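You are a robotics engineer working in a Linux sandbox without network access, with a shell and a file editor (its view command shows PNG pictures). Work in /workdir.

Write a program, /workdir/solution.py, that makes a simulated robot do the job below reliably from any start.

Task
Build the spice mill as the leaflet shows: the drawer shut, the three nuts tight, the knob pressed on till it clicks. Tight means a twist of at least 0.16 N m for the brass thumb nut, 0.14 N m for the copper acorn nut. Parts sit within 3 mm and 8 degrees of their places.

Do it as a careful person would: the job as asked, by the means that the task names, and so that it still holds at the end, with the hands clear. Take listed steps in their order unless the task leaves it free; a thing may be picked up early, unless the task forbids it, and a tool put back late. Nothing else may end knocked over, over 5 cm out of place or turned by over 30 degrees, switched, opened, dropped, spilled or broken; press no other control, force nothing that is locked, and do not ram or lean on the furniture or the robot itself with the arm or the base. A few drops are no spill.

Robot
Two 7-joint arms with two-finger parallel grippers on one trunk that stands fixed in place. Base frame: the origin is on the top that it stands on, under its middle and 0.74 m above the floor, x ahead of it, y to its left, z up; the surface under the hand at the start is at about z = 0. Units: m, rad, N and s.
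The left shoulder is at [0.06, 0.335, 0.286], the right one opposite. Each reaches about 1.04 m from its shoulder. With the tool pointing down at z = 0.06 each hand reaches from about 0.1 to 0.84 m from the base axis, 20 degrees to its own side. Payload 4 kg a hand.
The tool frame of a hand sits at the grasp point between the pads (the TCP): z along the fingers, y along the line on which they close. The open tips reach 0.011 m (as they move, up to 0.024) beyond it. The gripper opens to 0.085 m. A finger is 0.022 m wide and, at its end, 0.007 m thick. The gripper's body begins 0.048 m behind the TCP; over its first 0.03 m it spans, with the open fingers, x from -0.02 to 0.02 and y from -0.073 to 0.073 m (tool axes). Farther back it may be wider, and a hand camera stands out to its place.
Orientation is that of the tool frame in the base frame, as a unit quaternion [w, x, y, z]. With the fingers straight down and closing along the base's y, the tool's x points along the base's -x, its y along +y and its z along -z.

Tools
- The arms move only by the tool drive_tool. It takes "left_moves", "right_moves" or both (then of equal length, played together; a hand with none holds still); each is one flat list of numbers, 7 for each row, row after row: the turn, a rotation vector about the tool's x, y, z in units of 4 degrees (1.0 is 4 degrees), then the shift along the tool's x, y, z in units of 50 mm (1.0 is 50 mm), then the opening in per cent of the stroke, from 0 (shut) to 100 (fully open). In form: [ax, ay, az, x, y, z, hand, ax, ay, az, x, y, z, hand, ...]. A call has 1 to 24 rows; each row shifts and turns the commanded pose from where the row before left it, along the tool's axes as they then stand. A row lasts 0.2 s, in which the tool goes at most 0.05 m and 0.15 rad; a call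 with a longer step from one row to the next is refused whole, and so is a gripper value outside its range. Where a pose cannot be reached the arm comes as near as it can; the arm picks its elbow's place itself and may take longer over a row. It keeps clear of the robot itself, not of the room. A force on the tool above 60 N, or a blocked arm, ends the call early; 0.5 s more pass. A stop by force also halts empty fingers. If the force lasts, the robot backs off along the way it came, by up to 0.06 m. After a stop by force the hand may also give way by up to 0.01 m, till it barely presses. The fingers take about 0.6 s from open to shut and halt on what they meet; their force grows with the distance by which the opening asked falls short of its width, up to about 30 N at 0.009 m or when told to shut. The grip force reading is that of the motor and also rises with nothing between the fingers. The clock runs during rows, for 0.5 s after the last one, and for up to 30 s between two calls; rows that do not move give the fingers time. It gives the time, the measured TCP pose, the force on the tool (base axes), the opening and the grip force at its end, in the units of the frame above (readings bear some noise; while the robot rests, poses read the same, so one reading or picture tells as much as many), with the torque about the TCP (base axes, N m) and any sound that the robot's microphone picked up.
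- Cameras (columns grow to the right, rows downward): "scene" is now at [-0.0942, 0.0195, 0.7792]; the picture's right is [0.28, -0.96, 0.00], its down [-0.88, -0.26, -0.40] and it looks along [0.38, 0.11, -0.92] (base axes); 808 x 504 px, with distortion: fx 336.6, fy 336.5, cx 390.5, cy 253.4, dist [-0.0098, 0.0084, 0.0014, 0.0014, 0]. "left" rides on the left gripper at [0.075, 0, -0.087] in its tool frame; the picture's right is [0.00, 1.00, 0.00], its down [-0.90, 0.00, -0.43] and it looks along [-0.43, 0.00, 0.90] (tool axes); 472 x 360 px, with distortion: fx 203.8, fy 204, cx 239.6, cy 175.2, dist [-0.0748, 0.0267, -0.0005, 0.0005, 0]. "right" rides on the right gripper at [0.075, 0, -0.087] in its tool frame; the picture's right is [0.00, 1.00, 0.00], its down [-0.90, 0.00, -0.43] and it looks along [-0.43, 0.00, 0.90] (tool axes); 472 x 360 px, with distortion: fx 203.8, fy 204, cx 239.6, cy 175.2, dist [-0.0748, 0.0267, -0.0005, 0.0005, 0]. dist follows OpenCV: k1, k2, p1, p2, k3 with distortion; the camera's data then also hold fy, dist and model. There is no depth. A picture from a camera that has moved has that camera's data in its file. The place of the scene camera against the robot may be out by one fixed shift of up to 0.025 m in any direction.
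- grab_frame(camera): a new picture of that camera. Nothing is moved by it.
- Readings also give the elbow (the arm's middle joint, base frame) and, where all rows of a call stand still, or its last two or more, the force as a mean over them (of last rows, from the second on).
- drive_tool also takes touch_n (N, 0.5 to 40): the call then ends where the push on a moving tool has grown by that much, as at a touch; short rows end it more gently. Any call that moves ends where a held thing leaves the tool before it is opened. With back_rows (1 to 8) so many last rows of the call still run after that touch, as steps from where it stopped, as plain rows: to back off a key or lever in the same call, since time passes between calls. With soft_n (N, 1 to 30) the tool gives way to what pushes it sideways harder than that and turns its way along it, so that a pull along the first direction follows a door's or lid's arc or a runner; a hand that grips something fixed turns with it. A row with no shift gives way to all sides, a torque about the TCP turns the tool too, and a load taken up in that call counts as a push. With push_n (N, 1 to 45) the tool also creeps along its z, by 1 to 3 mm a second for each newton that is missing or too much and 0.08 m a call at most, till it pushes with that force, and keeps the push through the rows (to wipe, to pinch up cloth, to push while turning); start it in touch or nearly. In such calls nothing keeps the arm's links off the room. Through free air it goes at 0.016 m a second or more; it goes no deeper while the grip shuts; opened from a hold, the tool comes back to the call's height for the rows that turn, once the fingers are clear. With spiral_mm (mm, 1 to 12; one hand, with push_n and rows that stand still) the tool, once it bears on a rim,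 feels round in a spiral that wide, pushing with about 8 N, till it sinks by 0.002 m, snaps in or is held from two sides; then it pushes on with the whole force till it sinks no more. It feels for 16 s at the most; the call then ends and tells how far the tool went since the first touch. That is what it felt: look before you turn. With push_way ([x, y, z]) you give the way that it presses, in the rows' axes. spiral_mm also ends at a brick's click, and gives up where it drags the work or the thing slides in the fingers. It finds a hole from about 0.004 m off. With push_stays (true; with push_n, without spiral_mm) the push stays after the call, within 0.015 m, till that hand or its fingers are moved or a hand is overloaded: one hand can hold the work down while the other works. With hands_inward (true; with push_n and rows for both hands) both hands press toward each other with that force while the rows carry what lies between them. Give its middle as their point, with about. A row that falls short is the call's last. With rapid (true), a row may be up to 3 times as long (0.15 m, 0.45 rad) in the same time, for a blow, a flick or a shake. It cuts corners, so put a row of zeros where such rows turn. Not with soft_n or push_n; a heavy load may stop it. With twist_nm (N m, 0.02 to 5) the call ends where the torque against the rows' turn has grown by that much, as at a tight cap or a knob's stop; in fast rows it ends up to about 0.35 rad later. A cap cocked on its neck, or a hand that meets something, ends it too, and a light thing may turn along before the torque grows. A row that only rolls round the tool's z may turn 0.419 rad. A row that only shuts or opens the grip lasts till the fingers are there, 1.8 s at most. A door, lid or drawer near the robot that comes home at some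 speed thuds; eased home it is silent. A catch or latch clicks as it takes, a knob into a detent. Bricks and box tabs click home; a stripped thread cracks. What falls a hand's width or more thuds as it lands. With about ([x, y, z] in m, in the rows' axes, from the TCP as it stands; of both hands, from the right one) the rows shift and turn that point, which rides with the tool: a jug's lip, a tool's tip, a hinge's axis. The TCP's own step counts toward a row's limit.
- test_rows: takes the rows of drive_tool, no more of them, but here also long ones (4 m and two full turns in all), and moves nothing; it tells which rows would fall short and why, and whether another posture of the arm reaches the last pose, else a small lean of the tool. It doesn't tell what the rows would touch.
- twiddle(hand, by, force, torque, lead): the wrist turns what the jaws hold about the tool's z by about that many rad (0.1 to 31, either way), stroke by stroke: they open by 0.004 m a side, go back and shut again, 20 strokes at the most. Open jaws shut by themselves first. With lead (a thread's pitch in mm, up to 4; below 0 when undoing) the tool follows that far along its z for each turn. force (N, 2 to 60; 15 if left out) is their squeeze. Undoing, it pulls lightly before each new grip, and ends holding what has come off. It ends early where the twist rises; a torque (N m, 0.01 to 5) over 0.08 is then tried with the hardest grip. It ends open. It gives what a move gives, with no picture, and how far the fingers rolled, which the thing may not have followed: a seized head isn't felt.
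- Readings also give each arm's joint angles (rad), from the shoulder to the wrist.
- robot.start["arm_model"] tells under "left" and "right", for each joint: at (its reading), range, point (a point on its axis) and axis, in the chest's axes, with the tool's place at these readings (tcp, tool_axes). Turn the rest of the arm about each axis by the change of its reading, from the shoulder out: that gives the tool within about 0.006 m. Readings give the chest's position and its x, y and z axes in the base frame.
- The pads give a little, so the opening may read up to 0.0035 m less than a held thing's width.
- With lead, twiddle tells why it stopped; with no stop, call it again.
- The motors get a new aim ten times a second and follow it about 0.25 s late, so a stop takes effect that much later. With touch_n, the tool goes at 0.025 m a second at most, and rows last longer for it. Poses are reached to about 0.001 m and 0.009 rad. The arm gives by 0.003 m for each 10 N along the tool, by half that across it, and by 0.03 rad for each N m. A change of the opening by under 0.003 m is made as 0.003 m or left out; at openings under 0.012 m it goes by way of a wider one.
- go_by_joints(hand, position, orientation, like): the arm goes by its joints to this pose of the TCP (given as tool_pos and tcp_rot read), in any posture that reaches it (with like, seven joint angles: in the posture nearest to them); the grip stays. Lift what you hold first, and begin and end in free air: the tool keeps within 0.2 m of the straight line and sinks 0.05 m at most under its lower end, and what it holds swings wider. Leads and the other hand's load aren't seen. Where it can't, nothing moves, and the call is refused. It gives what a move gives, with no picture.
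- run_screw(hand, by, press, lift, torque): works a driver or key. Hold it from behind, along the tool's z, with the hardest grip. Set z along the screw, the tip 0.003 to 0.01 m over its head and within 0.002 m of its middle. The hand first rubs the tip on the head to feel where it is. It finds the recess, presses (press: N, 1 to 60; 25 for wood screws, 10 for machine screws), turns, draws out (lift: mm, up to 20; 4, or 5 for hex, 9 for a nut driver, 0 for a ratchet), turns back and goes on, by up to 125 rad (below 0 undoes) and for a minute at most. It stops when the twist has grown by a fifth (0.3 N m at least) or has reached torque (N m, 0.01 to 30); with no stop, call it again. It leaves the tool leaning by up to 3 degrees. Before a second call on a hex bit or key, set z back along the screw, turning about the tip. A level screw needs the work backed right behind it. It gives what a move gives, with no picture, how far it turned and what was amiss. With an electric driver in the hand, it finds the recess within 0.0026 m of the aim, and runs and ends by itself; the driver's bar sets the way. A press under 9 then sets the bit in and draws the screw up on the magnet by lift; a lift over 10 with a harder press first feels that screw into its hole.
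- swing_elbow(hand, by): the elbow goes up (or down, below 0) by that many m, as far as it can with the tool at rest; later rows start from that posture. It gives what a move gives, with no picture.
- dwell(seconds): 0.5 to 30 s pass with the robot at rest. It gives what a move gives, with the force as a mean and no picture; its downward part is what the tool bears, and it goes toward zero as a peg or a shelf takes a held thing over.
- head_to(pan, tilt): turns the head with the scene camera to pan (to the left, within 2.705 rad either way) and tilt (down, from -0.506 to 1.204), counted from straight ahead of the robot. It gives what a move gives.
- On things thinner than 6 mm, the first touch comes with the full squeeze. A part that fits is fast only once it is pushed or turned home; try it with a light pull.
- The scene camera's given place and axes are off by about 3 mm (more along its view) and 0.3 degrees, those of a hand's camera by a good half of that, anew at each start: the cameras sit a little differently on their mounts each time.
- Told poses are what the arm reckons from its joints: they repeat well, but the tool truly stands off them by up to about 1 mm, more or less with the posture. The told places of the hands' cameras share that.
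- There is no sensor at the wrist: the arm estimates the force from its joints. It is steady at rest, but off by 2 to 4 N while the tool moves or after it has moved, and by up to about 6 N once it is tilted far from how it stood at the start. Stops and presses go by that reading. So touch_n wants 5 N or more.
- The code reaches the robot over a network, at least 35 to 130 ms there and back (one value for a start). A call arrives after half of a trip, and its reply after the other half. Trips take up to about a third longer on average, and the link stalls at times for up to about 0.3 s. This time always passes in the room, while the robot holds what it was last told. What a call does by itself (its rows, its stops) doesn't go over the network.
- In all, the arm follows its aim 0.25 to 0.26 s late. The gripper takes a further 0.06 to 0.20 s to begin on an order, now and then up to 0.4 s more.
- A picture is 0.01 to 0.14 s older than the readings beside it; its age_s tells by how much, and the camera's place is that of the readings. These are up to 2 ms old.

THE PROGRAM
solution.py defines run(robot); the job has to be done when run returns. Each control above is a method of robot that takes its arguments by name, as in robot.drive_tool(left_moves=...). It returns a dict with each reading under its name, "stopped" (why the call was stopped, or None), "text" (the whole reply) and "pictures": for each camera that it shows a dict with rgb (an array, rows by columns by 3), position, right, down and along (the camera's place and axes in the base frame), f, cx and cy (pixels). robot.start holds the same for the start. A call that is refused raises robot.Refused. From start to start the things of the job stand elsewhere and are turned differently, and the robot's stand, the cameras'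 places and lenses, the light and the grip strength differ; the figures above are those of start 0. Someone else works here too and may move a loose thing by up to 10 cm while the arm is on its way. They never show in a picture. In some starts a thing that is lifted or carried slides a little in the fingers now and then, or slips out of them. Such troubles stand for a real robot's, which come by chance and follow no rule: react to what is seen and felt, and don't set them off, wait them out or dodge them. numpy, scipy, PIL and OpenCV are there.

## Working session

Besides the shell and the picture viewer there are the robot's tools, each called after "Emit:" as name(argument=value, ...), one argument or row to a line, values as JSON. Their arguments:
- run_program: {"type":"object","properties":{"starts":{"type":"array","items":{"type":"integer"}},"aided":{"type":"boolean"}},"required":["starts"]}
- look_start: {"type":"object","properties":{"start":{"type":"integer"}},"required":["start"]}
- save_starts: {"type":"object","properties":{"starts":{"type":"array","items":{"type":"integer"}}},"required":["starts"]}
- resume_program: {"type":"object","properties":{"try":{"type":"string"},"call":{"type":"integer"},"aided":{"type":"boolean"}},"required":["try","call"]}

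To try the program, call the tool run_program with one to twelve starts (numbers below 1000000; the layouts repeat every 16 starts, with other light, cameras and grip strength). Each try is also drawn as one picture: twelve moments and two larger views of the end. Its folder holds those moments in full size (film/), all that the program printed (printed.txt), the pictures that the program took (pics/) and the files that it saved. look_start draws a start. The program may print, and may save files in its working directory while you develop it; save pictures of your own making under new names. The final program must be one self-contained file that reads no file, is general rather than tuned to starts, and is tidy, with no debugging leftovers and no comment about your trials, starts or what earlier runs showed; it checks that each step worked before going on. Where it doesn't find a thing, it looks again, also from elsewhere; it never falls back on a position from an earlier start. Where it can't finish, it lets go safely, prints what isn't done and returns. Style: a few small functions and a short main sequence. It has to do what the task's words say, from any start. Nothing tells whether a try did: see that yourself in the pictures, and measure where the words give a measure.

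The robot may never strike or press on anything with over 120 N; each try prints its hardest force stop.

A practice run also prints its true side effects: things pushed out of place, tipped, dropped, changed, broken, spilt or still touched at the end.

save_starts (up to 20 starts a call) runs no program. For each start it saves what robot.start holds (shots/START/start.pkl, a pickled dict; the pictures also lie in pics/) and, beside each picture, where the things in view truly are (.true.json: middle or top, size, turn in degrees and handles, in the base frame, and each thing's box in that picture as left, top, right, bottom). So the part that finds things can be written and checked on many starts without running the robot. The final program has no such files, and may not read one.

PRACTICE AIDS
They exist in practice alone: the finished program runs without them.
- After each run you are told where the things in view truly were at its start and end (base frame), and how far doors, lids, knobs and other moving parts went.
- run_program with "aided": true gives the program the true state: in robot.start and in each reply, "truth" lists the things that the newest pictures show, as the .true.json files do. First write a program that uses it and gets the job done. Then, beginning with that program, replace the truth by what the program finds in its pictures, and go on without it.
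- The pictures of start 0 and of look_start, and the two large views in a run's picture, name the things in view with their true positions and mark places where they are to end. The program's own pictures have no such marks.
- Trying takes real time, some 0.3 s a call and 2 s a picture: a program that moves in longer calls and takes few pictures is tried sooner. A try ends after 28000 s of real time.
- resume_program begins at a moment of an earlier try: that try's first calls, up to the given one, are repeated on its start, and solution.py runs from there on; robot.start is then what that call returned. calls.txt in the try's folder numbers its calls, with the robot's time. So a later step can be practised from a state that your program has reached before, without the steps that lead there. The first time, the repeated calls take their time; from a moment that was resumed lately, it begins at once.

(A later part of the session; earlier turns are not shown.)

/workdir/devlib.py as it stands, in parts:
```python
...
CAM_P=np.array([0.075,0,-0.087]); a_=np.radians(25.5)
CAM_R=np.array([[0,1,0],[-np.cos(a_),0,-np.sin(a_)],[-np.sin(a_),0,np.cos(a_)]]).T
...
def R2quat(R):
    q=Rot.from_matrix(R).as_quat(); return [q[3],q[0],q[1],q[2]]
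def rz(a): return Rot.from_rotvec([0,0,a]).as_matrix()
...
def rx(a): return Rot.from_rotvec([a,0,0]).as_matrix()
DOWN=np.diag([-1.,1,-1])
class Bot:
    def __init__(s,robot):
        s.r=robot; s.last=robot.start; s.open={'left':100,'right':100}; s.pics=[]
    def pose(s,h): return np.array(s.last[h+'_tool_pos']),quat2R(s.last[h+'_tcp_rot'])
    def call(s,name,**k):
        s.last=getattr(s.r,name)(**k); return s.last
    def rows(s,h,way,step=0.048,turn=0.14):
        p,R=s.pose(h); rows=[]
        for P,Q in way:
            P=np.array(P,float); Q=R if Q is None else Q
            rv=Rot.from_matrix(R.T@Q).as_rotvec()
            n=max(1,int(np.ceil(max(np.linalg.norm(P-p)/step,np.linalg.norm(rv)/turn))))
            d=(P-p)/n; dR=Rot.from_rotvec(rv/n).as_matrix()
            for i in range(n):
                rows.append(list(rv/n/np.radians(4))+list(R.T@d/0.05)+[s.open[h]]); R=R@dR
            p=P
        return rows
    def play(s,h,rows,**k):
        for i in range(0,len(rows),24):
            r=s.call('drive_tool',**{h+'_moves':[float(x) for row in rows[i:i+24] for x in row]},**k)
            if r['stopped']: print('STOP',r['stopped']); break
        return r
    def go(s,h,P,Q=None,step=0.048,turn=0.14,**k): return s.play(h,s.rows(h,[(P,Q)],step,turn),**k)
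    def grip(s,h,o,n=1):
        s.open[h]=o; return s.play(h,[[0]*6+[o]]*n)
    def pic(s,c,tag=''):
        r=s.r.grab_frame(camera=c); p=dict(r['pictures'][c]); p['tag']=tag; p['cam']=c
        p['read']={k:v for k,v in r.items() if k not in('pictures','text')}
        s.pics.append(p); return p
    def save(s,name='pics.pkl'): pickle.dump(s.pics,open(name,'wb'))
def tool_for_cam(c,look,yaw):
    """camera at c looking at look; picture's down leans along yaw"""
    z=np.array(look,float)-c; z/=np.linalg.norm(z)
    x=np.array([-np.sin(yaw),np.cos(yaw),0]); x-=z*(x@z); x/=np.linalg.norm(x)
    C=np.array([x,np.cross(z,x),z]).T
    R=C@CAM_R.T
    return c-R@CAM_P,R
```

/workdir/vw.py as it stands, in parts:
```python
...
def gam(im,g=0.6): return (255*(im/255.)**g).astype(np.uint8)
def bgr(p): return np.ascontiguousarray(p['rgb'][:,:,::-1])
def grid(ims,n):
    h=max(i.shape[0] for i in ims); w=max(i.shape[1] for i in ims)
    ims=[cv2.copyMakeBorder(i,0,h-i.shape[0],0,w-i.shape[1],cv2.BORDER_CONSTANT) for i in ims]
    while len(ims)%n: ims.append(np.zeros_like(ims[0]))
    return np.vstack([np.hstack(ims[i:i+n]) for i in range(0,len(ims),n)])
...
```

View /workdir/v/a.png

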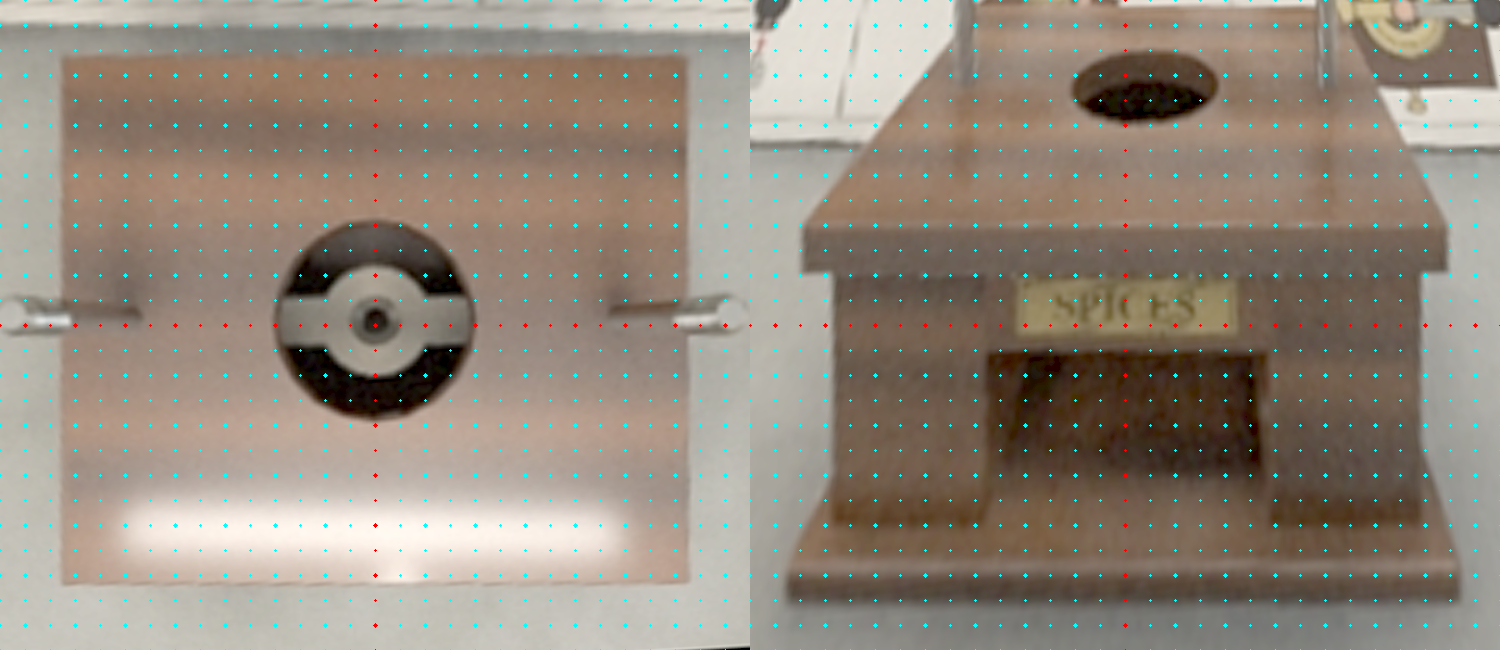

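```bash
cd /workdir; cat >> devlib.py <<'E'

class Kin:
    def __init__(s,start,h):
        m=start['arm_model'][h]; s.at=np.array(m['at']); s.rng=np.array(m['range'])
        c=np.array(start['chest position'])
        s.pt=np.array(m['point'])+c; s.ax=np.array(m['axis']); s.ax/=np.linalg.norm(s.ax,axis=1)[:,None]
        s.tcp=np.array(m['tcp'])+c; s.R0=Rot.from_matrix(np.array(m['tool_axes']).T).as_matrix(); s.h=h
    def fk(s,q):
        R=np.eye(3); t=np.zeros(3); P=[];A=[]
        for i in range(7):
            P.append(R@s.pt[i]+t); A.append(R@s.ax[i])
            Ri=cv2.Rodrigues(s.ax[i]*(q[i]-s.at[i]))[0]
            t=t+R@(s.pt[i]-Ri@s.pt[i]); R=R@Ri
        return R@s.tcp+t,R@s.R0,np.array(P),np.array(A)
    def ik(s,p,R,q,it=60):
        q=np.array(q,float)
        for k in range(it):
            p1,R1,P,A=s.fk(q)
            e=np.r_[p-p1,0.3*cv2.Rodrigues(R@R1.T)[0].ravel()]
            if np.abs(e).max()<1e-4: return q
            J=np.vstack([np.cross(A,p1-P).T,0.3*A.T])
            d=J.T@np.linalg.solve(J@J.T+1e-4*np.eye(6),e); q+=d/max(1,np.abs(d).max()/0.4)
        return None
E
python3 - <<'E'
exec(open('/workdir/devlib.py').read())
d=pickle.load(open('/workdir/shots/0/start.pkl','rb'))
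for h in ['left','right']:
    k=Kin(d,h)
    p,R,P,A=k.fk(np.zeros(7)); print(h,p,'\n',R,'\n',np.c_[P,A])
k=Kin(d,'left'); print(k.fk([1.335, 0.838, 1.189, 1.829, -1.011, 0.625, -2.871])[0],[0.5683,0.0716,0.149])
k=Kin(d,'right'); print(k.fk([0.503, 0.023, 0.094, 1.763, -0.005, 1.354, 2.731])[0],[0.3505, -0.2006, 0.33])
for s in range(0,16,3):
    d=pickle.load(open(f'/workdir/shots/{s}/start.pkl','rb')); print(Kin(d,'left').fk(np.zeros(7))[0],d['pictures']['left']['dist'],d['pictures']['left']['cx'])
E
cat devlib.py > solution.py; cat >> solution.py <<'E'
def run(robot):
    b=Bot(robot); h='right'
    b.go(h,[0.3,-0.33,0.25],DOWN)
    print('start',b.pose(h)[0])
    for i in range(3):
        b.play(h,[[0]*6+[100]]); print('zero',b.pose(h)[0],b.last['time'])
    for dx in [0.2,0.2,0.2,0.5,0.5,1,1,-0.2,-0.2,-0.5,-0.5,-1,-1,2,-2]:
        p0=b.pose(h)[0]; b.play(h,[[0,0,0,dx/50,0,0,100]]); print(dx,(b.pose(h)[0]-p0)*1000)
    for dx in [0.3,0.3,0.3,-0.3,-0.3,-0.3]:
        p0=b.pose(h)[0]; b.play(h,[[0,0,0,0,dx/50,0,100]]); print('y',dx,(b.pose(h)[0]-p0)*1000)
    tgt=np.array([0.33,-0.36,0.15])
    for i in range(4):
        b.go(h,tgt,DOWN); print('servo',(b.pose(h)[0]-tgt)*1000,Rot.from_matrix(b.pose(h)[1]@DOWN.T).as_rotvec())
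    b.call('dwell',seconds=1); print('dwell',(b.pose(h)[0]-tgt)*1000)
    r=robot.test_rows(right_moves=[0,0,-20,0,0,0,100]); print(r['text']); print(r.keys())
    r=robot.test_rows(right_moves=[0,0,20,0,0,0,100]); print(r['text'])
    r=robot.test_rows(right_moves=[0,0,0,-14,0,0,100]); print(r['text'])
    r=robot.test_rows(right_moves=[0,0,0,0,6,0,100,0,0,0,0,3,-3,100,0,0,0,0,6,0,100]); print(r['text'])
    # fingertip height
    for o in [100,50,20,0]:
        b.grip(h,o,2); b.go(h,[0.33,-0.36,0.04],DOWN)
        r=b.go(h,[0.33,-0.36,0.0],DOWN,step=0.004,touch_n=5); print(o,r['right_opening'],r['right_tool_pos'],r['right_ft_force'],r['stopped'])
        if o==0: print(r['text'])
        b.go(h,[0.33,-0.36,0.04],DOWN); b.pic(h,'grip')
    b.go(h,[0.33,-0.36,0.3],DOWN)
    k=Kin(robot.start,h); t0=b.last['time']
    for P,yaw in [([0.4,-0.1,0.3],2.5),([0.2,-0.1,0.3],-2),([0.5,-0.4,0.3],0.5)]:
        R=rz(yaw)@DOWN
        q=k.ik(np.array(P),R,[np.arctan2(P[1]+.33,P[0]-.06),0.4,0,1.4,0,1.3,0]); q[6]=(q[6]+np.pi)%(2*np.pi)-np.pi
        r=b.call('go_by_joints',hand=h,position=P,orientation=R2quat(R),like=list(q))
        print(q,r['right_joint angles'],b.pose(h)[0],r['time']-t0); t0=r['time']
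    print(r['text'])
    b.save()
E
```

```text
left [0.0601 0.3287 1.3305] 
 [[-1.      0.0002  0.    ]
 [-0.0002 -1.      0.    ]
 [ 0.      0.      1.    ]] 
 [[ 0.06    0.33    0.1576  0.      0.     -1.    ]
 [ 0.06    0.3354  0.2859 -0.      1.      0.    ]
 [ 0.0599  0.3417  0.4963 -0.      0.      1.    ]
 [ 0.06    0.3354  0.7067 -0.0001  1.     -0.    ]
 [ 0.06    0.329   0.9151  0.      0.      1.    ]
 [ 0.06    0.3287  1.021  -0.0002  1.      0.    ]
 [ 0.06    0.3287  1.1885  0.      0.      1.    ]]
right [ 0.0598 -0.3287  1.3305] 
 [[-1.      0.0003  0.    ]
 [-0.0003 -1.      0.0001]
 [ 0.      0.0001  1.    ]] 
 [[ 0.06   -0.33    0.1576  0.      0.      1.    ]
 [ 0.06   -0.3354  0.2859 -0.0001  1.      0.    ]
 [ 0.06   -0.3417  0.4963  0.0001  0.     -1.    ]
 [ 0.0599 -0.3354  0.7067 -0.0001  1.     -0.    ]
 [ 0.06   -0.329   0.9151 -0.0001 -0.0001 -1.    ]
 [ 0.0599 -0.3288  1.021  -0.0002  1.     -0.0001]
 [ 0.0599 -0.3287  1.1885 -0.     -0.0001 -1.    ]]
[0.5688 0.0717 0.1496] [0.5683, 0.0716, 0.149]
[ 0.3509 -0.2006  0.33  ] [0.3505, -0.2006, 0.33]
[0.0601 0.3287 1.3305] [-0.0748  0.0267 -0.0005  0.0005  0.    ] 239.6
[0.0598 0.3287 1.3304] [-0.0748  0.0267 -0.0005  0.0005  0.    ] 239.6
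[0.0601 0.3286 1.3304] [-0.0748  0.0267 -0.0005  0.0005  0.    ] 239.6
[0.0601 0.3287 1.3305] [-0.0748  0.0267 -0.0005  0.0005  0.    ] 239.6
[0.0601 0.3287 1.3303] [-0.0748  0.0267 -0.0005  0.0005  0.    ] 239.6
[0.0597 0.3286 1.3303] [-0.0748  0.0267 -0.0005  0.0005  0.    ] 239.6
```

Emit:
run_program(
  starts=[0],
)

```text
start 0: the program ran to its end; ended at 76 s after 58 calls; force stops 0; side effects: none; picture: runs/005_start0/film.png
truly, at the start (base frame, m): wooden mill box middle [0.382, 0.169, 0.064], turned 175.0 degrees; small wooden drawer middle [0.221, 0.357, 0.02], turned 176.0 degrees; steel burr spindle middle [0.068, -0.123, 0.01], turned 100.0 degrees; iron burr ring middle [0.35, 0.447, 0.011], turned -83.0 degrees; brass hopper middle [0.245, 0.482, 0.019], turned 17.0 degrees; brass bridge bar middle [0.295, 0.012, 0.022], turned -101.0 degrees; copper pillar middle [0.183, 0.258, 0.02], turned -112.0 degrees; copper pillar middle [0.402, 0.309, 0.02], turned -139.0 degrees; steel crank middle [0.218, -0.18, 0.012], turned -147.0 degrees; brass thumb nut middle [0.072, 0.231, 0.008], turned 101.0 degrees; brass thumb nut middle [0.21, -0.035, 0.008], turned -53.0 degrees; copper acorn nut middle [0.265, 0.182, 0.012], turned 17.0 degrees; black crank knob middle [0.179, 0.202, 0.016], turned -153.0 degrees; wooden parts board middle [0.34, -0.01, 0.011], turned -101.0 degrees; leaflet middle [0.607, 0.212, 0.133], turned -89.0 degrees
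truly, at the end (base frame, m): wooden mill box middle [0.382, 0.169, 0.064], turned 175.0 degrees; small wooden drawer middle [0.221, 0.357, 0.02], turned 176.0 degrees; steel burr spindle middle [0.068, -0.123, 0.01], turned 100.0 degrees; iron burr ring middle [0.35, 0.447, 0.011], turned -83.0 degrees; brass hopper middle [0.245, 0.482, 0.019], turned 17.0 degrees; brass bridge bar middle [0.295, 0.012, 0.022], turned -101.0 degrees; copper pillar middle [0.183, 0.258, 0.02], turned -112.0 degrees; copper pillar middle [0.402, 0.309, 0.02], turned -139.0 degrees; steel crank middle [0.218, -0.18, 0.012], turned -147.0 degrees; brass thumb nut middle [0.072, 0.231, 0.008], turned 101.0 degrees; brass thumb nut middle [0.21, -0.035, 0.008], turned -53.0 degrees; copper acorn nut middle [0.265, 0.182, 0.012], turned 17.0 degrees; black crank knob middle [0.179, 0.202, 0.016], turned -153.0 degrees; leaflet middle [0.607, 0.212, 0.133], turned -89.0 degrees
opped in row 6 (right hand): the force on the tool changed by as much as was asked; the commanded pose now lies on the row's line, as far along as the tool got
0 0.0 [0.3299, -0.3598, 0.0241] [-0.2, -1.6, 1.0] stopped in row 6 (right hand): the force on the tool changed by as much as was asked; the commanded pose now lies on the row's line, as far along as the tool got
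time: 48.4
left_tool_pos: [0.4426, 0.5405, 0.3448]
left_tcp_rot: [0.0, 0.0, 1.0, 0.0]
left_ft_force: [-0.2, -0.8, -0.1]
left_torque: [0.08, -0.09, 0.05]
left_opening: 0.0853
left_grasp_force: 0.0
left_joint angles: [-0.017, 0.337, 0.71, 1.396, -0.218, 1.487, -2.423]
left_elbow: [0.203, 0.34, 0.6819]
right_tool_pos: [0.3299, -0.3598, 0.0241]
right_tcp_rot: [0.0, -0.001, 1.0, -0.001]
right_ft_force: [-0.2, -1.6, 1.0]
right_torque: [0.17, 0.13, 0.27]
right_opening: 0.0
right_grasp_force: 24.5
right_joint angles: [2.409, -0.702, 2.388, 2.449, 1.295, 0.48, 1.991]
right_elbow: [0.2711, -0.497, 0.61]
right joints allow a turn about the tool's z of: [6.109, -1.222]
chest position: [-0.0, 0.0, 0.2859]
chest axes: [[1.0, 0.0, 0.0], [0.0, 1.0, 0.0], [0.0, 0.0, 1.0]]
head pan, tilt: [0.288, 1.162]
stopped in row 6 (right hand): the force on the tool changed by as much as was asked; the commanded pose now lies on the row's line, as far along as the tool got
[ 0.7709  0.2566  0.234   1.5876 -0.061   1.3046 -1.1699] [0.771, 0.257, 0.232, 1.588, -0.058, 1.304, -1.175] [ 0.4002 -0.1     0.2996] 12.0
[ 0.9869 -0.0711 -0.0297  1.9525 -0.0022  1.2601  0.1258] [0.908, -0.07, -0.101, 1.95, -0.01, 1.26, 0.138] [ 0.2003 -0.0995  0.3006] 4.5
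[ 0.1875  0.3547  0.5014  1.481  -0.1719  1.3497 -2.3163] [0.204, 0.353, 0.522, 1.487, -0.176, 1.344, -2.311] [ 0.5    -0.4001  0.2998] 7.799999999999997
time: 75.5
left_tool_pos: [0.4427, 0.5404, 0.3448]
left_tcp_rot: [0.0, 0.0, 1.0, 0.0]
left_ft_force: [-0.2, -0.9, -0.1]
left_torque: [0.1, -0.09, 0.04]
left_opening: 0.0853
left_grasp_force: 0.0
left_joint angles: [-0.017, 0.337, 0.71, 1.396, -0.218, 1.487, -2.423]
left_elbow: [0.2029, 0.3389, 0.682]
right_tool_pos: [0.5, -0.4001, 0.2998]
right_tcp_rot: [0.001, -0.248, 0.969, -0.002]
right_ft_force: [-0.1, -1.4, 0.4]
right_torque: [0.0, 0.02, 0.23]
right_opening: 0.0
right_grasp_force: 24.7
right_joint angles: [0.204, 0.353, 0.522, 1.487, -0.176, 1.344, -2.311]
right_elbow: [0.207, -0.3059, 0.6799]
chest position: [-0.0, 0.0, 0.2859]
chest axes: [[1.0, 0.0, 0.0], [0.0, 1.0, 0.0], [0.0, 0.0, 1.0]]
head pan, tilt: [0.288, 1.162]
```

```bash
cd /workdir; cat $(ls -d runs/* | tail -1)/printed.txt | grep -v -E "^(left_|chest|head)" | head -80
```

```text
start [ 0.2996 -0.3302  0.249 ]
zero [ 0.3    -0.3299  0.2493] 3.5
zero [ 0.2999 -0.3299  0.2492] 4.3
zero [ 0.3    -0.3299  0.2493] 5.1
0.2 [-0.1  0.   0. ]
0.2 [0.1 0.  0. ]
0.2 [0. 0. 0.]
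0.5 [-1.  -0.3  0. ]
0.5 [0. 0. 0.]
1 [-1.2 -0.2 -0.1]
1 [-0.9  0.7  0. ]
-0.2 [0. 0. 0.]
-0.2 [0. 0. 0.]
-0.5 [0. 0. 0.]
-0.5 [ 1.1 -0.8  0.1]
-1 [1.1 0.5 0.1]
-1 [0.9 0.3 0.6]
2 [-2.  -0.8  0. ]
-2 [ 1.5  0.7 -0.2]
y 0.3 [-0.1  0.   0. ]
y 0.3 [0. 0. 0.]
y 0.3 [0.5 0.5 0. ]
y -0.3 [-0.1 -0.1  0.1]
y -0.3 [0. 0. 0.]
y -0.3 [ 0.1 -0.8  0.1]
servo [ 0.6  0.3 -0.2] [ 0.002  0.002 -0.002]
servo [-1.1  0.2 -0.1] [0.    0.    0.006]
servo [ 0.2 -0.7 -0.1] [-0.006 -0.002 -0.004]
servo [0.2 0.5 0. ] [ 0.     0.    -0.002]
dwell [0.4 0.6 0.1]
every row is in reach
dict_keys(['stopped', 'text', 'every row is in reach', 'pictures'])
every row is in reach
right hand would fall short: row 1 (row 1: joint 7 at its end (1 is at the shoulder); short by 0.259 m and 0.0 rad; no clear posture reaches the last pose from here)
right hand would fall short: row 2, 3 (row 2: joint 1 at its end (1 is at the shoulder); short by 0.188 m and 0.0 rad; no clear posture reaches the last pose from here)
STOP stopped in row 10 (right hand): the force on the tool changed by as much as was asked; the commanded pose now lies on the row's line, as far along as the tool got
100 0.0853 [0.33, -0.3597, 0.011] [-0.5, -0.6, 0.4] stopped in row 10 (right hand): the force on the tool changed by as much as was asked; the commanded pose now lies on the row's line, as far along as the tool got
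STOP stopped in row 6 (right hand): the force on the tool changed by as much as was asked; the commanded pose now lies on the row's line, as far along as the tool got
50 0.0428 [0.33, -0.3595, 0.0223] [-0.1, -2.2, 2.5] stopped in row 6 (right hand): the force on the tool changed by as much as was asked; the commanded pose now lies on the row's line, as far along as the tool got
STOP stopped in row 6 (right hand): the force on the tool changed by as much as was asked; the commanded pose now lies on the row's line, as far along as the tool got
20 0.0168 [0.33, -0.36, 0.0245] [-0.6, -1.2, 0.8] stopped in row 6 (right hand): the force on the tool changed by as much as was asked; the commanded pose now lies on the row's line, as far along as the tool got
STOP stopped in row 6 (right hand): the force on the tool changed by as much as was asked; the commanded pose now lies on the row's line, as far along as the tool got
0 0.0 [0.3299, -0.3598, 0.0241] [-0.2, -1.6, 1.0] stopped in row 6 (right hand): the force on the tool changed by as much as was asked; the commanded pose now lies on the row's line, as far along as the tool got
time: 48.4
right_tool_pos: [0.3299, -0.3598, 0.0241]
right_tcp_rot: [0.0, -0.001, 1.0, -0.001]
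right_ft_force: [-0.2, -1.6, 1.0]
right_torque: [0.17, 0.13, 0.27]
right_opening: 0.0
right_grasp_force: 24.5
right_joint angles: [2.409, -0.702, 2.388, 2.449, 1.295, 0.48, 1.991]
right_elbow: [0.2711, -0.497, 0.61]
right joints allow a turn about the tool's z of: [6.109, -1.222]
stopped in row 6 (right hand): the force on the tool changed by as much as was asked; the commanded pose now lies on the row's line, as far along as the tool got
[ 0.7709  0.2566  0.234   1.5876 -0.061   1.3046 -1.1699] [0.771, 0.257, 0.232, 1.588, -0.058, 1.304, -1.175] [ 0.4002 -0.1     0.2996] 12.0
[ 0.9869 -0.0711 -0.0297  1.9525 -0.0022  1.2601  0.1258] [0.908, -0.07, -0.101, 1.95, -0.01, 1.26, 0.138] [ 0.2003 -0.0995  0.3006] 4.5
[ 0.1875  0.3547  0.5014  1.481  -0.1719  1.3497 -2.3163] [0.204, 0.353, 0.522, 1.487, -0.176, 1.344, -2.311] [ 0.5    -0.4001  0.2998] 7.799999999999997
time: 75.5
right_tool_pos: [0.5, -0.4001, 0.2998]
right_tcp_rot: [0.001, -0.248, 0.969, -0.002]
right_ft_force: [-0.1, -1.4, 0.4]
right_torque: [0.0, 0.02, 0.23]
right_opening: 0.0
right_grasp_force: 24.7
right_joint angles: [0.204, 0.353, 0.522, 1.487, -0.176, 1.344, -2.311]
right_elbow: [0.207, -0.3059, 0.6799]
```

```bash
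cd /workdir; cat runs/005_start0/calls.txt | tr '\n' ';' | sed 's/drive_tool/d/g'
```

```text
1 2.7 s d;2 3.5 s d;3 4.3 s d;4 5.1 s d;5 5.9 s d;6 6.7 s d;7 7.5 s d;8 8.3 s d;9 9.1 s d;10 9.9 s d;11 10.7 s d;12 11.5 s d;13 12.3 s d;14 13.1 s d;15 13.9 s d;16 14.7 s d;17 15.5 s d;18 16.3 s d;19 17.1 s d;20 17.9 s d;21 18.7 s d;22 19.5 s d;23 20.3 s d;24 21.1 s d;25 21.9 s d;26 24.2 s d;27 25.0 s d;28 25.8 s d;29 26.6 s d;30 28.2 s dwell;31 28.3 s test_rows;32 28.4 s test_rows;33 28.5 s test_rows;34 28.6 s test_rows;35 29.6 s d;36 31.0 s d;37 33.6 s d;38 34.6 s d;39 34.7 s grab_frame;40 36.1 s d;41 36.9 s d;42 38.8 s d;43 39.6 s d;44 39.7 s grab_frame;45 40.9 s d;46 41.7 s d;47 43.5 s d;48 44.3 s d;49 44.4 s grab_frame;50 45.8 s d;51 46.6 s d;52 48.4 s d;53 49.2 s d;54 49.3 s grab_frame;55 51.2 s d;56 63.2 s go_by_joints;57 67.7 s go_by_joints;58 75.5 s go_by_joints;
```

View /workdir/runs/005_start0/film.png

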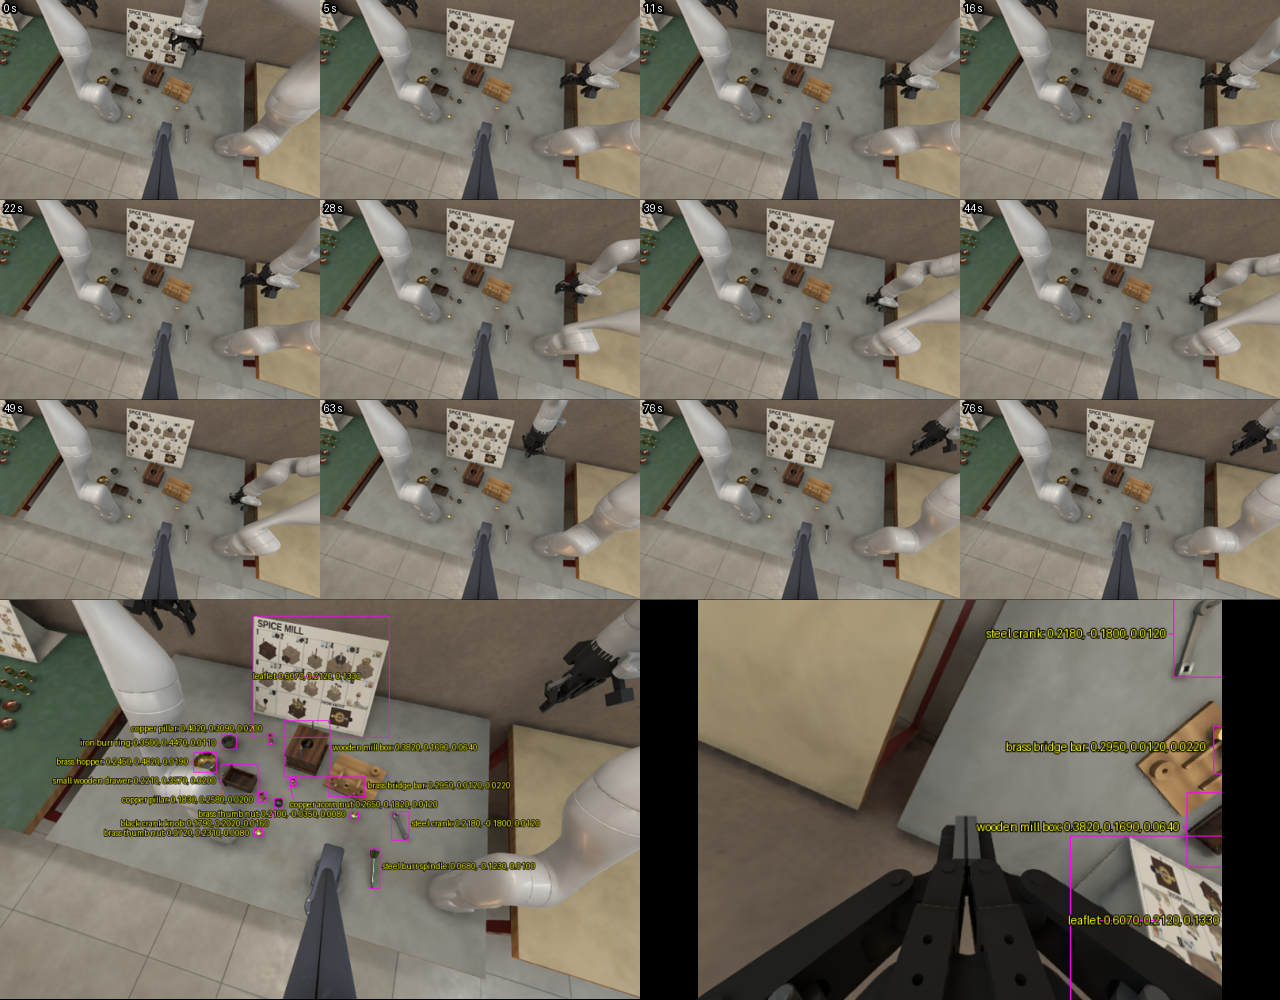

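```bash
cd /workdir; python3 - <<'E'
s=open('devlib.py').read()
s=s.replace("""s.open={'left':100,'right':100}; s.pics=[]""","""s.open={'left':100,'right':100}; s.pics=[]
        s.cmd={h:s.pose(h) for h in s.open}; s.kin={h:Kin(robot.start,h) for h in s.open} if 'arm_model' in robot.start else pickle.load(open('/workdir/kin.pkl','rb'))
        for h in s.open: s.open[h]=100 if s.last[h+'_opening']>0.084 else (0 if s.last[h+'_grasp_force']>10 else s.last[h+'_opening']/0.0853*100)""")
s=s.replace("p,R=s.pose(h); rows=[]","p,R=s.cmd[h]; rows=[]")
s=s.replace("""            if r['stopped']: print('STOP',r['stopped']); break
        return r""","""            if r['stopped']:
                print('STOP',r['stopped'][:110]); s.cmd[h]=s.pose(h); break
            p,R=s.cmd[h]
            for row in rows[i:i+24]:
                p=p+R@np.array(row[3:6])*0.05; R=R@Rot.from_rotvec(np.array(row[:3])*np.radians(4)).as_matrix()
            s.cmd[h]=(p,R)
            if any(x in k for x in('push_n','soft_n')) or np.linalg.norm(p-s.pose(h)[0])>0.008: s.cmd[h]=s.pose(h)
        return r
    def posture(s,h,P,R):
        k=s.kin[h]; sg=1 if h=='left' else -1; W=np.array(P)-R[:,2]*0.31
        az=np.arctan2(W[1]-sg*0.33,W[0]-0.06); best=None
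        for q5 in(0,1.2,-1.2):
          for q7 in(-2,0,2):
            q=k.ik(np.array(P),R,[-sg*az,0.5,0,1.5,q5,1.1,q7])
            if q is None: continue
            q=(q+np.pi)%(2*np.pi)-np.pi
            if (q<k.rng[:,0]).any() or (q>k.rng[:,1]).any(): continue
            c=abs(q[2])+0.2*abs(q[4])
            if best is None or c<best[0]: best=(c,q)
        return None if best is None else best[1]
    def jump(s,h,P,R):
        q=s.posture(h,P,R); kw={} if q is None else dict(like=[float(x) for x in q])
        r=s.call('go_by_joints',hand=h,position=[float(x) for x in P],orientation=R2quat(R),**kw); s.cmd[h]=(np.array(P,float),R); return r
    def up(s,h,z): 
        p,R=s.cmd[h]; return s.go(h,[p[0],p[1],z],R)
    def fine(s,h,P,R=None,tol=0.0004,n=6):
        P=np.array(P,float); s.go(h,P,R,step=0.02)
        for i in range(n):
            e=P-s.pose(h)[0]
            if np.linalg.norm(e[:2])<tol: break
            s.go(h,s.cmd[h][0]+e*0.7)
        return (s.pose(h)[0]-P)*1000
    def info(s,h,tag=''):
        r=s.last; print(tag,'t',r['time'],'p',r[h+'_tool_pos'],'F',r[h+'_ft_force'],'M',r[h+'_torque'],'w',r[h+'_opening'],r[h+'_grasp_force'],{k:v for k,v in r.items() if 'sound' in k} or '')
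    def truth(s,cam='scene'):
        T={}
        for t in s.r.grab_frame(camera=cam)['truth']: T.setdefault(t['name'].split()[-1] if 'nut' not in t['name'] else t['name'].split()[1],[]).append(t)
        return T
    def rest(s,h):
        sg=1 if h=='left' else -1
        s.up(h,max(0.3,s.cmd[h][0][2])); s.jump(h,[0.33,sg*0.45,0.35],rz(np.pi)@DOWN)""")
open('devlib.py','w').write(s)
E
cat devlib.py > solution.py; cat >> solution.py <<'E'
def run(robot):
    b=Bot(robot); T=b.truth()
    def show(h,name,k,z,yaw=np.pi,pre=100):
        o='left' if h=='right' else 'right'; sg=1 if h=='left' else -1
        c=np.array(T[name][k]['centre']); R=rz(yaw)@DOWN
        b.jump(h,[c[0],c[1],0.25],R); b.grip(h,pre); b.fine(h,[c[0],c[1],z],R); b.grip(h,0); b.info(h,name)
        b.pic(h,name+' held'); b.up(h,0.25); b.call('dwell',seconds=1); b.info(h,name)
        S=np.array([0.33,0,0.30])
        # side view: tool down, fingers closing along x
        for Rs,tag in[(rz(sg*-np.pi/2)@DOWN,'side'),(rx(-sg*0.9)@rz(sg*-np.pi/2)@DOWN,'under')]:
            b.jump(h,S,Rs) if tag=='side' else b.go(h,S,Rs)
            b.pic(o,name+' '+tag); b.pics[-1]['held']=b.pose(h)
        b.go(h,S,rz(sg*-np.pi/2)@DOWN)
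        b.jump(h,[c[0],c[1],0.25],R); b.go(h,[c[0],c[1],z+0.0005],R); b.grip(h,pre); b.up(h,0.25)
    def watcher(o):
        sg=1 if o=='left' else -1
        c=np.array([0.33,sg*0.15,0.27])
        z=np.array([0,-sg,-0.35]); z/=np.linalg.norm(z); x=np.array([-sg*1.0,0,0]); C=np.array([x,np.cross(z,x),z]).T
        if (C@CAM_R.T)[2,0]<0: C=np.array([-x,np.cross(z,-x),z]).T
        R=C@CAM_R.T; print(c-R@CAM_P,R)
        b.jump(o,c-R@CAM_P,R)
    b.rest('left'); b.rest('right'); watcher('right')
    show('left','hopper',0,0.040); show('left','ring',0,0.036); show('left','pillar',0,0.05,pre=50)
    b.rest('left'); b.rest('right'); watcher('left')
    show('right','thumb',1,0.030,pre=50); show('right','acorn',0,0.032,pre=50); show('right','knob',0,0.040,pre=60)
    show('right','crank',0,0.0255,np.radians(T['crank'][0]['yaw']+180),pre=50); show('right','bar',0,0.0425,np.radians(T['bar'][0]['yaw']),pre=50)
    b.save()
E
```

```text
(no output)
```

Emit:
run_program(
  starts=[2],
  aided=true,
)

```text
start 2: the program crashed; ended at 15 s after 6 calls; force stops 0; side effects: none; picture: runs/006_start2/film.png
truly, at the start (base frame, m): wooden mill box middle [0.446, 0.103, 0.064], turned -94.0 degrees; small wooden drawer middle [0.386, 0.381, 0.02], turned 112.0 degrees; steel burr spindle middle [0.169, 0.135, 0.01], turned 23.0 degrees; iron burr ring middle [0.199, 0.265, 0.011], turned -99.0 degrees; brass hopper middle [0.22, 0.441, 0.019], turned -170.0 degrees; brass bridge bar middle [0.319, -0.087, 0.022], turned -95.0 degrees; copper pillar middle [0.232, 0.194, 0.02], turned 163.0 degrees; copper pillar middle [0.192, 0.136, 0.02], turned 149.0 degrees; steel crank middle [0.351, -0.24, 0.012], turned 55.0 degrees; brass thumb nut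 middle [0.274, -0.005, 0.008], turned -79.0 degrees; brass thumb nut middle [0.146, -0.164, 0.008], turned -64.0 degrees; copper acorn nut middle [0.188, -0.057, 0.012], turned -136.0 degrees; black crank knob middle [0.231, -0.233, 0.016], turned -148.0 degrees; wooden parts board middle [0.366, -0.104, 0.011], turned -95.0 degrees; leaflet middle [0.627, 0.101, 0.133], turned -95.0 degrees
truly, at the end (base frame, m): wooden mill box middle [0.446, 0.103, 0.064], turned -94.0 degrees; small wooden drawer middle [0.386, 0.381, 0.02], turned 112.0 degrees; steel burr spindle middle [0.169, 0.135, 0.01], turned 23.0 degrees; iron burr ring middle [0.199, 0.265, 0.011], turned -99.0 degrees; brass hopper middle [0.22, 0.441, 0.019], turned -170.0 degrees; brass bridge bar middle [0.319, -0.087, 0.022], turned -95.0 degrees; copper pillar middle [0.232, 0.194, 0.02], turned 163.0 degrees; copper pillar middle [0.192, 0.136, 0.02], turned 149.0 degrees; steel crank middle [0.351, -0.24, 0.012], turned 55.0 degrees; brass thumb nut middle [0.274, -0.005, 0.008], turned -79.0 degrees; brass thumb nut middle [0.146, -0.164, 0.008], turned -64.0 degrees; copper acorn nut middle [0.188, -0.057, 0.012], turned -136.0 degrees; black crank knob middle [0.231, -0.233, 0.016], turned -148.0 degrees
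[ 0.33   -0.0554  0.2049] [[ 0.      1.      0.    ]
 [-0.1082  0.      0.9941]
 [ 0.9941  0.      0.1082]]
Traceback (most recent call last):
  File "solution.py", line 135, in run
    b.rest('left'); b.rest('right'); watcher('right')
                                     ~~~~~~~^^^^^^^^^
  File "solution.py", line 134, in watcher
    b.jump(o,c-R@CAM_P,R)
    ~~~~~~^^^^^^^^^^^^^^^
  File "solution.py", line 57, in jump
    r=s.call('go_by_joints',hand=h,position=[float(x) for x in P],orientation=R2quat(R),**kw); s.cmd[h]=(np.array(P,float),R); return r
  File "solution.py", line 20, in call
    s.last=getattr(s.r,name)(**k); return s.last
           ~~~~~~~~~~~~~~~~~^^^^^
Refused: it found no way there; nothing moved
```

```bash
cd /workdir; python3 - <<'E'
exec(open('/workdir/devlib.py').read())
class F: start=pickle.load(open('/workdir/shots/2/start.pkl','rb'))
b=Bot(F); pickle.dump({h:b.kin[h].__dict__ for h in b.kin},open('kin.pkl','wb'))
S=np.array([0.42,0,0.30])
for o,h,sg in[('right','left',-1),('left','right',1)]:
    z=np.array([0,-sg*1.0,-1.0])/2**.5
    p,R=tool_for_cam(S-z*0.15-[0,0,0.01],S+[0,0,0.06],-sg*np.pi/2); print(o,p,R[:,2],b.posture(o,p,R))
    for t in (0.78,1.4):
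        R=rx(sg*t)@rz(np.pi/2)@DOWN; print(h,t,R[:,2],R[:,0],b.posture(h,S,R))
E
python3 - <<'E'
s=open('/workdir/devlib.py').read()
s=s.replace("""if 'arm_model' in robot.start else pickle.load(open('/workdir/kin.pkl','rb'))""","")
open('/workdir/devlib.py','w').write(s)
E
```

```text
right [0.42   0.0086 0.389 ] [-0.      0.7159 -0.6982] [ 0.3221  0.1873  0.0133  1.688  -0.8514  1.1411 -1.5568]
left 0.78 [ 0.     -0.7033 -0.7109] [-0.     -0.7109  0.7033] [ 0.3665  0.271   0.085   1.8762 -0.9676  0.9954  1.8405]
left 1.4 [ 0.     -0.9854 -0.17  ] [-0.     -0.17    0.9854] [ 0.0764  0.5771  0.0139  2.1352 -1.5609  1.3955  2.7055]
left [ 0.42   -0.0086  0.389 ] [-0.     -0.7159 -0.6982] [ 0.3217  0.1874  0.0134  1.6879 -0.8512  1.1415 -1.5567]
right 0.78 [ 0.      0.7033 -0.7109] [-0.     -0.7109 -0.7033] [ 0.2953  0.2727 -0.0052  1.8739 -0.9461  0.9738 -1.3189]
right 1.4 [ 0.      0.9854 -0.17  ] [-0.     -0.17   -0.9854] [ 0.0267  0.5795 -0.0538  2.131   1.59   -1.3591  2.7029]
```

```bash
cd /workdir; cat devlib.py > solution.py; cat >> solution.py <<'E'
def run(robot):
    b=Bot(robot); T=b.truth(); S=np.array([0.42,0,0.30])
    def show(h,name,k,z,yaw=np.pi,pre=100):
        o='left' if h=='right' else 'right'; sg=1 if h=='left' else -1
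        c=np.array(T[name][k]['centre']); R=rz(yaw)@DOWN
        b.jump(h,[c[0],c[1],0.2],R); b.grip(h,pre); b.fine(h,[c[0],c[1],z],R); b.grip(h,0); b.info(h,name)
        b.pic(h,name+' held'); b.up(h,0.2); b.call('dwell',seconds=1); b.info(h,name)
        R0=rz(-sg*np.pi/2)@DOWN
        b.jump(h,S+[0,sg*0.12,0],R0)
        for t,tag in[(0.78,'side'),(1.45,'under')]:
            b.go(h,S+[0,sg*0.02,0],rx(sg*t)@R0)
            b.pic(o,name+' '+tag); b.pics[-1]['held']=b.pose(h)
        b.go(h,S+[0,sg*0.12,0],R0)
        b.jump(h,[c[0],c[1],0.2],R); b.go(h,[c[0],c[1],z+0.0005],R); b.grip(h,pre); b.up(h,0.2); b.save()
    def watcher(o):
        sg=1 if o=='left' else -1
        z=np.array([0,-sg*1.0,-1.0])/2**.5
        b.jump(o,*tool_for_cam(S-z*0.135-[0,0,0.02],S+[0,0,0.05],-sg*np.pi/2))
    b.rest('left'); b.rest('right'); watcher('right')
    show('left','hopper',0,0.040); show('left','ring',0,0.036); show('left','pillar',0,0.05,pre=50)
    b.rest('left'); b.rest('right'); watcher('left')
    show('right','thumb',1,0.030,pre=50); show('right','acorn',0,0.032,pre=50); show('right','knob',0,0.040,pre=60)
    show('right','crank',0,0.0255,np.radians(T['crank'][0]['yaw']+180),pre=50); show('right','bar',0,0.0425,np.radians(T['bar'][0]['yaw']),pre=50)
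    b.save()
E
```

```text
(no output)
```

Emit:
run_program(
  starts=[2],
  aided=true,
)

```text
start 2: the program crashed; ended at 198 s after 98 calls; force stops 0; side effects: ml acorn is still touched; picture: runs/007_start2/film.png
truly, at the start (base frame, m): wooden mill box middle [0.446, 0.103, 0.064], turned -94.0 degrees; small wooden drawer middle [0.386, 0.381, 0.02], turned 112.0 degrees; steel burr spindle middle [0.169, 0.135, 0.01], turned 23.0 degrees; iron burr ring middle [0.199, 0.265, 0.011], turned -99.0 degrees; brass hopper middle [0.22, 0.441, 0.019], turned -170.0 degrees; brass bridge bar middle [0.319, -0.087, 0.022], turned -95.0 degrees; copper pillar middle [0.232, 0.194, 0.02], turned 163.0 degrees; copper pillar middle [0.192, 0.136, 0.02], turned 149.0 degrees; steel crank middle [0.351, -0.24, 0.012], turned 55.0 degrees; brass thumb nut middle [0.274, -0.005, 0.008], turned -79.0 degrees; brass thumb nut middle [0.146, -0.164, 0.008], turned -64.0 degrees; copper acorn nut middle [0.188, -0.057, 0.012], turned -136.0 degrees; black crank knob middle [0.231, -0.233, 0.016], turned -148.0 degrees; wooden parts board middle [0.366, -0.104, 0.011], turned -95.0 degrees; leaflet middle [0.627, 0.101, 0.133], turned -95.0 degrees
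truly, at the end (base frame, m): wooden mill box middle [0.446, 0.103, 0.064], turned -94.0 degrees; small wooden drawer middle [0.386, 0.381, 0.02], turned 112.0 degrees; steel burr spindle middle [0.169, 0.135, 0.01], turned 23.0 degrees; iron burr ring middle [0.199, 0.265, 0.011], turned -99.0 degrees; brass hopper middle [0.22, 0.441, 0.019], turned -170.0 degrees; brass bridge bar middle [0.319, -0.087, 0.022], turned -95.0 degrees; copper pillar middle [0.257, 0.147, 0.008], turned -158.0 degrees; copper pillar middle [0.192, 0.136, 0.02], turned 149.0 degrees; steel crank middle [0.351, -0.24, 0.012], turned 55.0 degrees; brass thumb nut middle [0.274, -0.005, 0.008], turned -79.0 degrees; brass thumb nut middle [0.146, -0.164, 0.008], turned -64.0 degrees; copper acorn nut middle [0.189, -0.057, 0.18], turned -136.0 degrees; black crank knob middle [0.231, -0.233, 0.016], turned -148.0 degrees; wooden parts board middle [0.366, -0.104, 0.011], turned -95.0 degrees; leaflet middle [0.627, 0.101, 0.133], turned -95.0 degrees
hopper t 27.6 p [0.2199, 0.4412, 0.1164] F [0.1, 1.8, 0.8] M [-0.35, 0.2, -0.08] w 0.0 33.0 
hopper t 30.3 p [0.2205, 0.4415, 0.1998] F [0.3, 0.5, -0.8] M [-0.08, 0.2, -0.17] w 0.0 32.8 
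ring t 63.9 p [0.1988, 0.265, 0.1613] F [0.1, 1.3, -0.6] M [0.05, 0.09, -0.16] w 0.0 30.3 
ring t 66.3 p [0.1986, 0.2646, 0.2006] F [-3.0, 2.8, -2.0] M [-0.28, -0.37, -0.21] w 0.0 30.1 
pillar t 100.1 p [0.2319, 0.1939, 0.0504] F [0.1, 0.6, -0.2] M [0.14, 0.05, -0.11] w 0.0168 41.1 
pillar t 103.1 p [0.2314, 0.1947, 0.2012] F [-0.5, -0.8, -1.7] M [0.17, 0.01, -0.14] w 0.0168 40.4 
thumb t 167.7 p [0.1474, -0.1618, 0.1132] F [-0.3, -0.1, 0.9] M [0.08, 0.05, -0.09] w 0.0 32.7 
thumb t 170.4 p [0.1469, -0.162, 0.2001] F [0.5, -0.7, -0.5] M [-0.03, 0.17, -0.18] w 0.0 32.6 
acorn t 195.0 p [0.1879, -0.0573, 0.0313] F [0.4, -0.9, -0.2] M [0.1, 0.14, 0.13] w 0.02 41.1 
acorn t 198.0 p [0.1881, -0.0574, 0.1997] F [1.0, 1.2, -0.3] M [-0.11, 0.13, 0.16] w 0.02 40.6 
Traceback (most recent call last):
  File "solution.py", line 135, in run
    show('right','thumb',1,0.030,pre=50); show('right','acorn',0,0.032,pre=50); show('right','knob',0,0.040,pre=60)
                                          ~~~~^^^^^^^^^^^^^^^^^^^^^^^^^^^^^^^^
  File "solution.py", line 122, in show
    b.jump(h,S+[0,sg*0.12,0],R0)
    ~~~~~~^^^^^^^^^^^^^^^^^^^^^^
  File "solution.py", line 57, in jump
    r=s.call('go_by_joints',hand=h,position=[float(x) for x in P],orientation=R2quat(R),**kw); s.cmd[h]=(np.array(P,float),R); return r
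  File "solution.py", line 20, in call
    s.last=getattr(s.r,name)(**k); return s.last
           ~~~~~~~~~~~~~~~~~^^^^^
Refused: it found no way there; nothing moved
```

```bash
cd /workdir; python3 -c "
from vw import *
P=pickle.load(open('runs/007_start2/pics.pkl','rb'))
print([p['tag'] for p in P])
ims=[gam(bgr(p),0.7) for p in P if 'pillar' in p['tag']]
cv2.imwrite('v/a.png',grid(ims,3))
"
```

```text
['hopper held', 'hopper side', 'hopper under', 'ring held', 'ring side', 'ring under', 'pillar held', 'pillar side', 'pillar under', 'thumb held', 'thumb side', 'thumb under']
```

View /workdir/v/a.png

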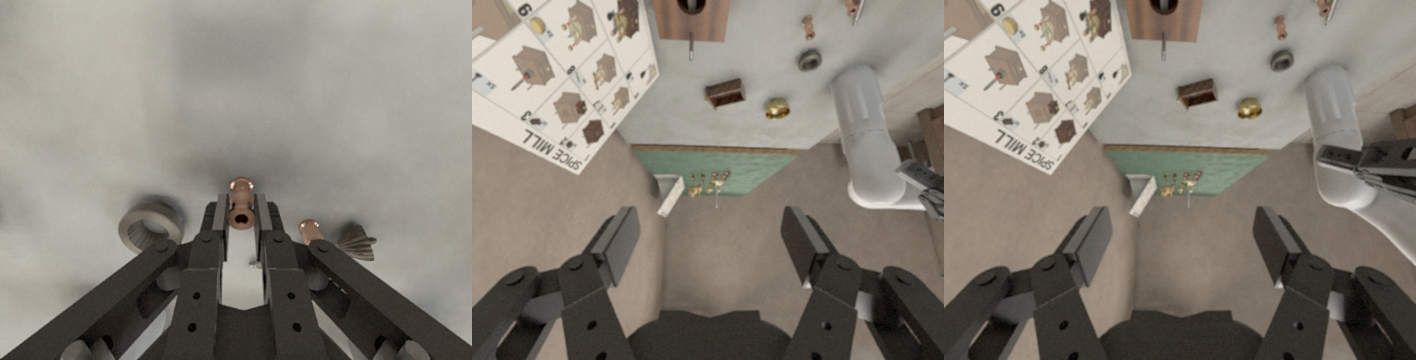

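```bash
cd /workdir
python3 - <<'E'
s=open('/workdir/devlib.py').read()
s=s.replace("""**kw); s.cmd[h]=(np.array(P,float),R); return r""","""**kw); s.cmd[h]=(np.array(P,float),R)
        if r['stopped']: print('JSTOP',r['stopped']); s.info(h); s.cmd[h]=s.pose(h)
        return r""")
open('/workdir/devlib.py','w').write(s)
E
cat devlib.py > solution.py; cat >> solution.py <<'E'
def run(robot):
    b=Bot(robot); T=b.truth(); S=np.array([0.42,0,0.30])
    def show(h,name,k,z,yaw=np.pi,pre=100):
        o='left' if h=='right' else 'right'; sg=1 if h=='left' else -1
        c=np.array(T[name][k]['centre']); R=rz(yaw)@DOWN
        b.jump(h,[c[0],c[1],0.2],R); b.grip(h,pre); b.fine(h,[c[0],c[1],z],R); b.grip(h,0); b.info(h,name)
        b.pic(h,name+' held'); b.up(h,0.2); b.call('dwell',seconds=1); b.info(h,name)
        R0=rz(-sg*np.pi/2)@DOWN
        b.jump(h,S+[0,sg*0.2,0],R0); watcher(o)
        for t,tag in[(0.78,'side'),(1.45,'under')]:
            b.go(h,S+[0,sg*0.02,0],rx(sg*t)@R0); b.info(h,tag)
            b.pic(o,name+' '+tag); b.pics[-1]['held']=b.pose(h)
        b.go(h,S+[0,sg*0.2,0],R0); b.rest(o)
        b.jump(h,[c[0],c[1],0.2],R); b.go(h,[c[0],c[1],z+0.0005],R); b.grip(h,pre); b.up(h,0.2); b.save()
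    def watcher(o):
        sg=1 if o=='left' else -1
        z=np.array([0,-sg*1.0,-1.0])/2**.5
        b.jump(o,*tool_for_cam(S-z*0.135-[0,0,0.02],S+[0,0,0.05],-sg*np.pi/2))
    b.rest('left'); b.rest('right')
    show('left','hopper',0,0.040); show('left','ring',0,0.036); show('left','pillar',0,0.05,pre=50)
    show('left','acorn',0,0.030,pre=50); show('left','knob',0,0.040,pre=60)
    b.rest('left')
    show('right','thumb',0,0.032,pre=50)
    show('right','crank',0,0.0255,np.radians(T['crank'][0]['yaw']+180),pre=50); show('right','bar',0,0.0425,np.radians(T['bar'][0]['yaw']),pre=50)
    b.save()
E
```

```text
(no output)
```

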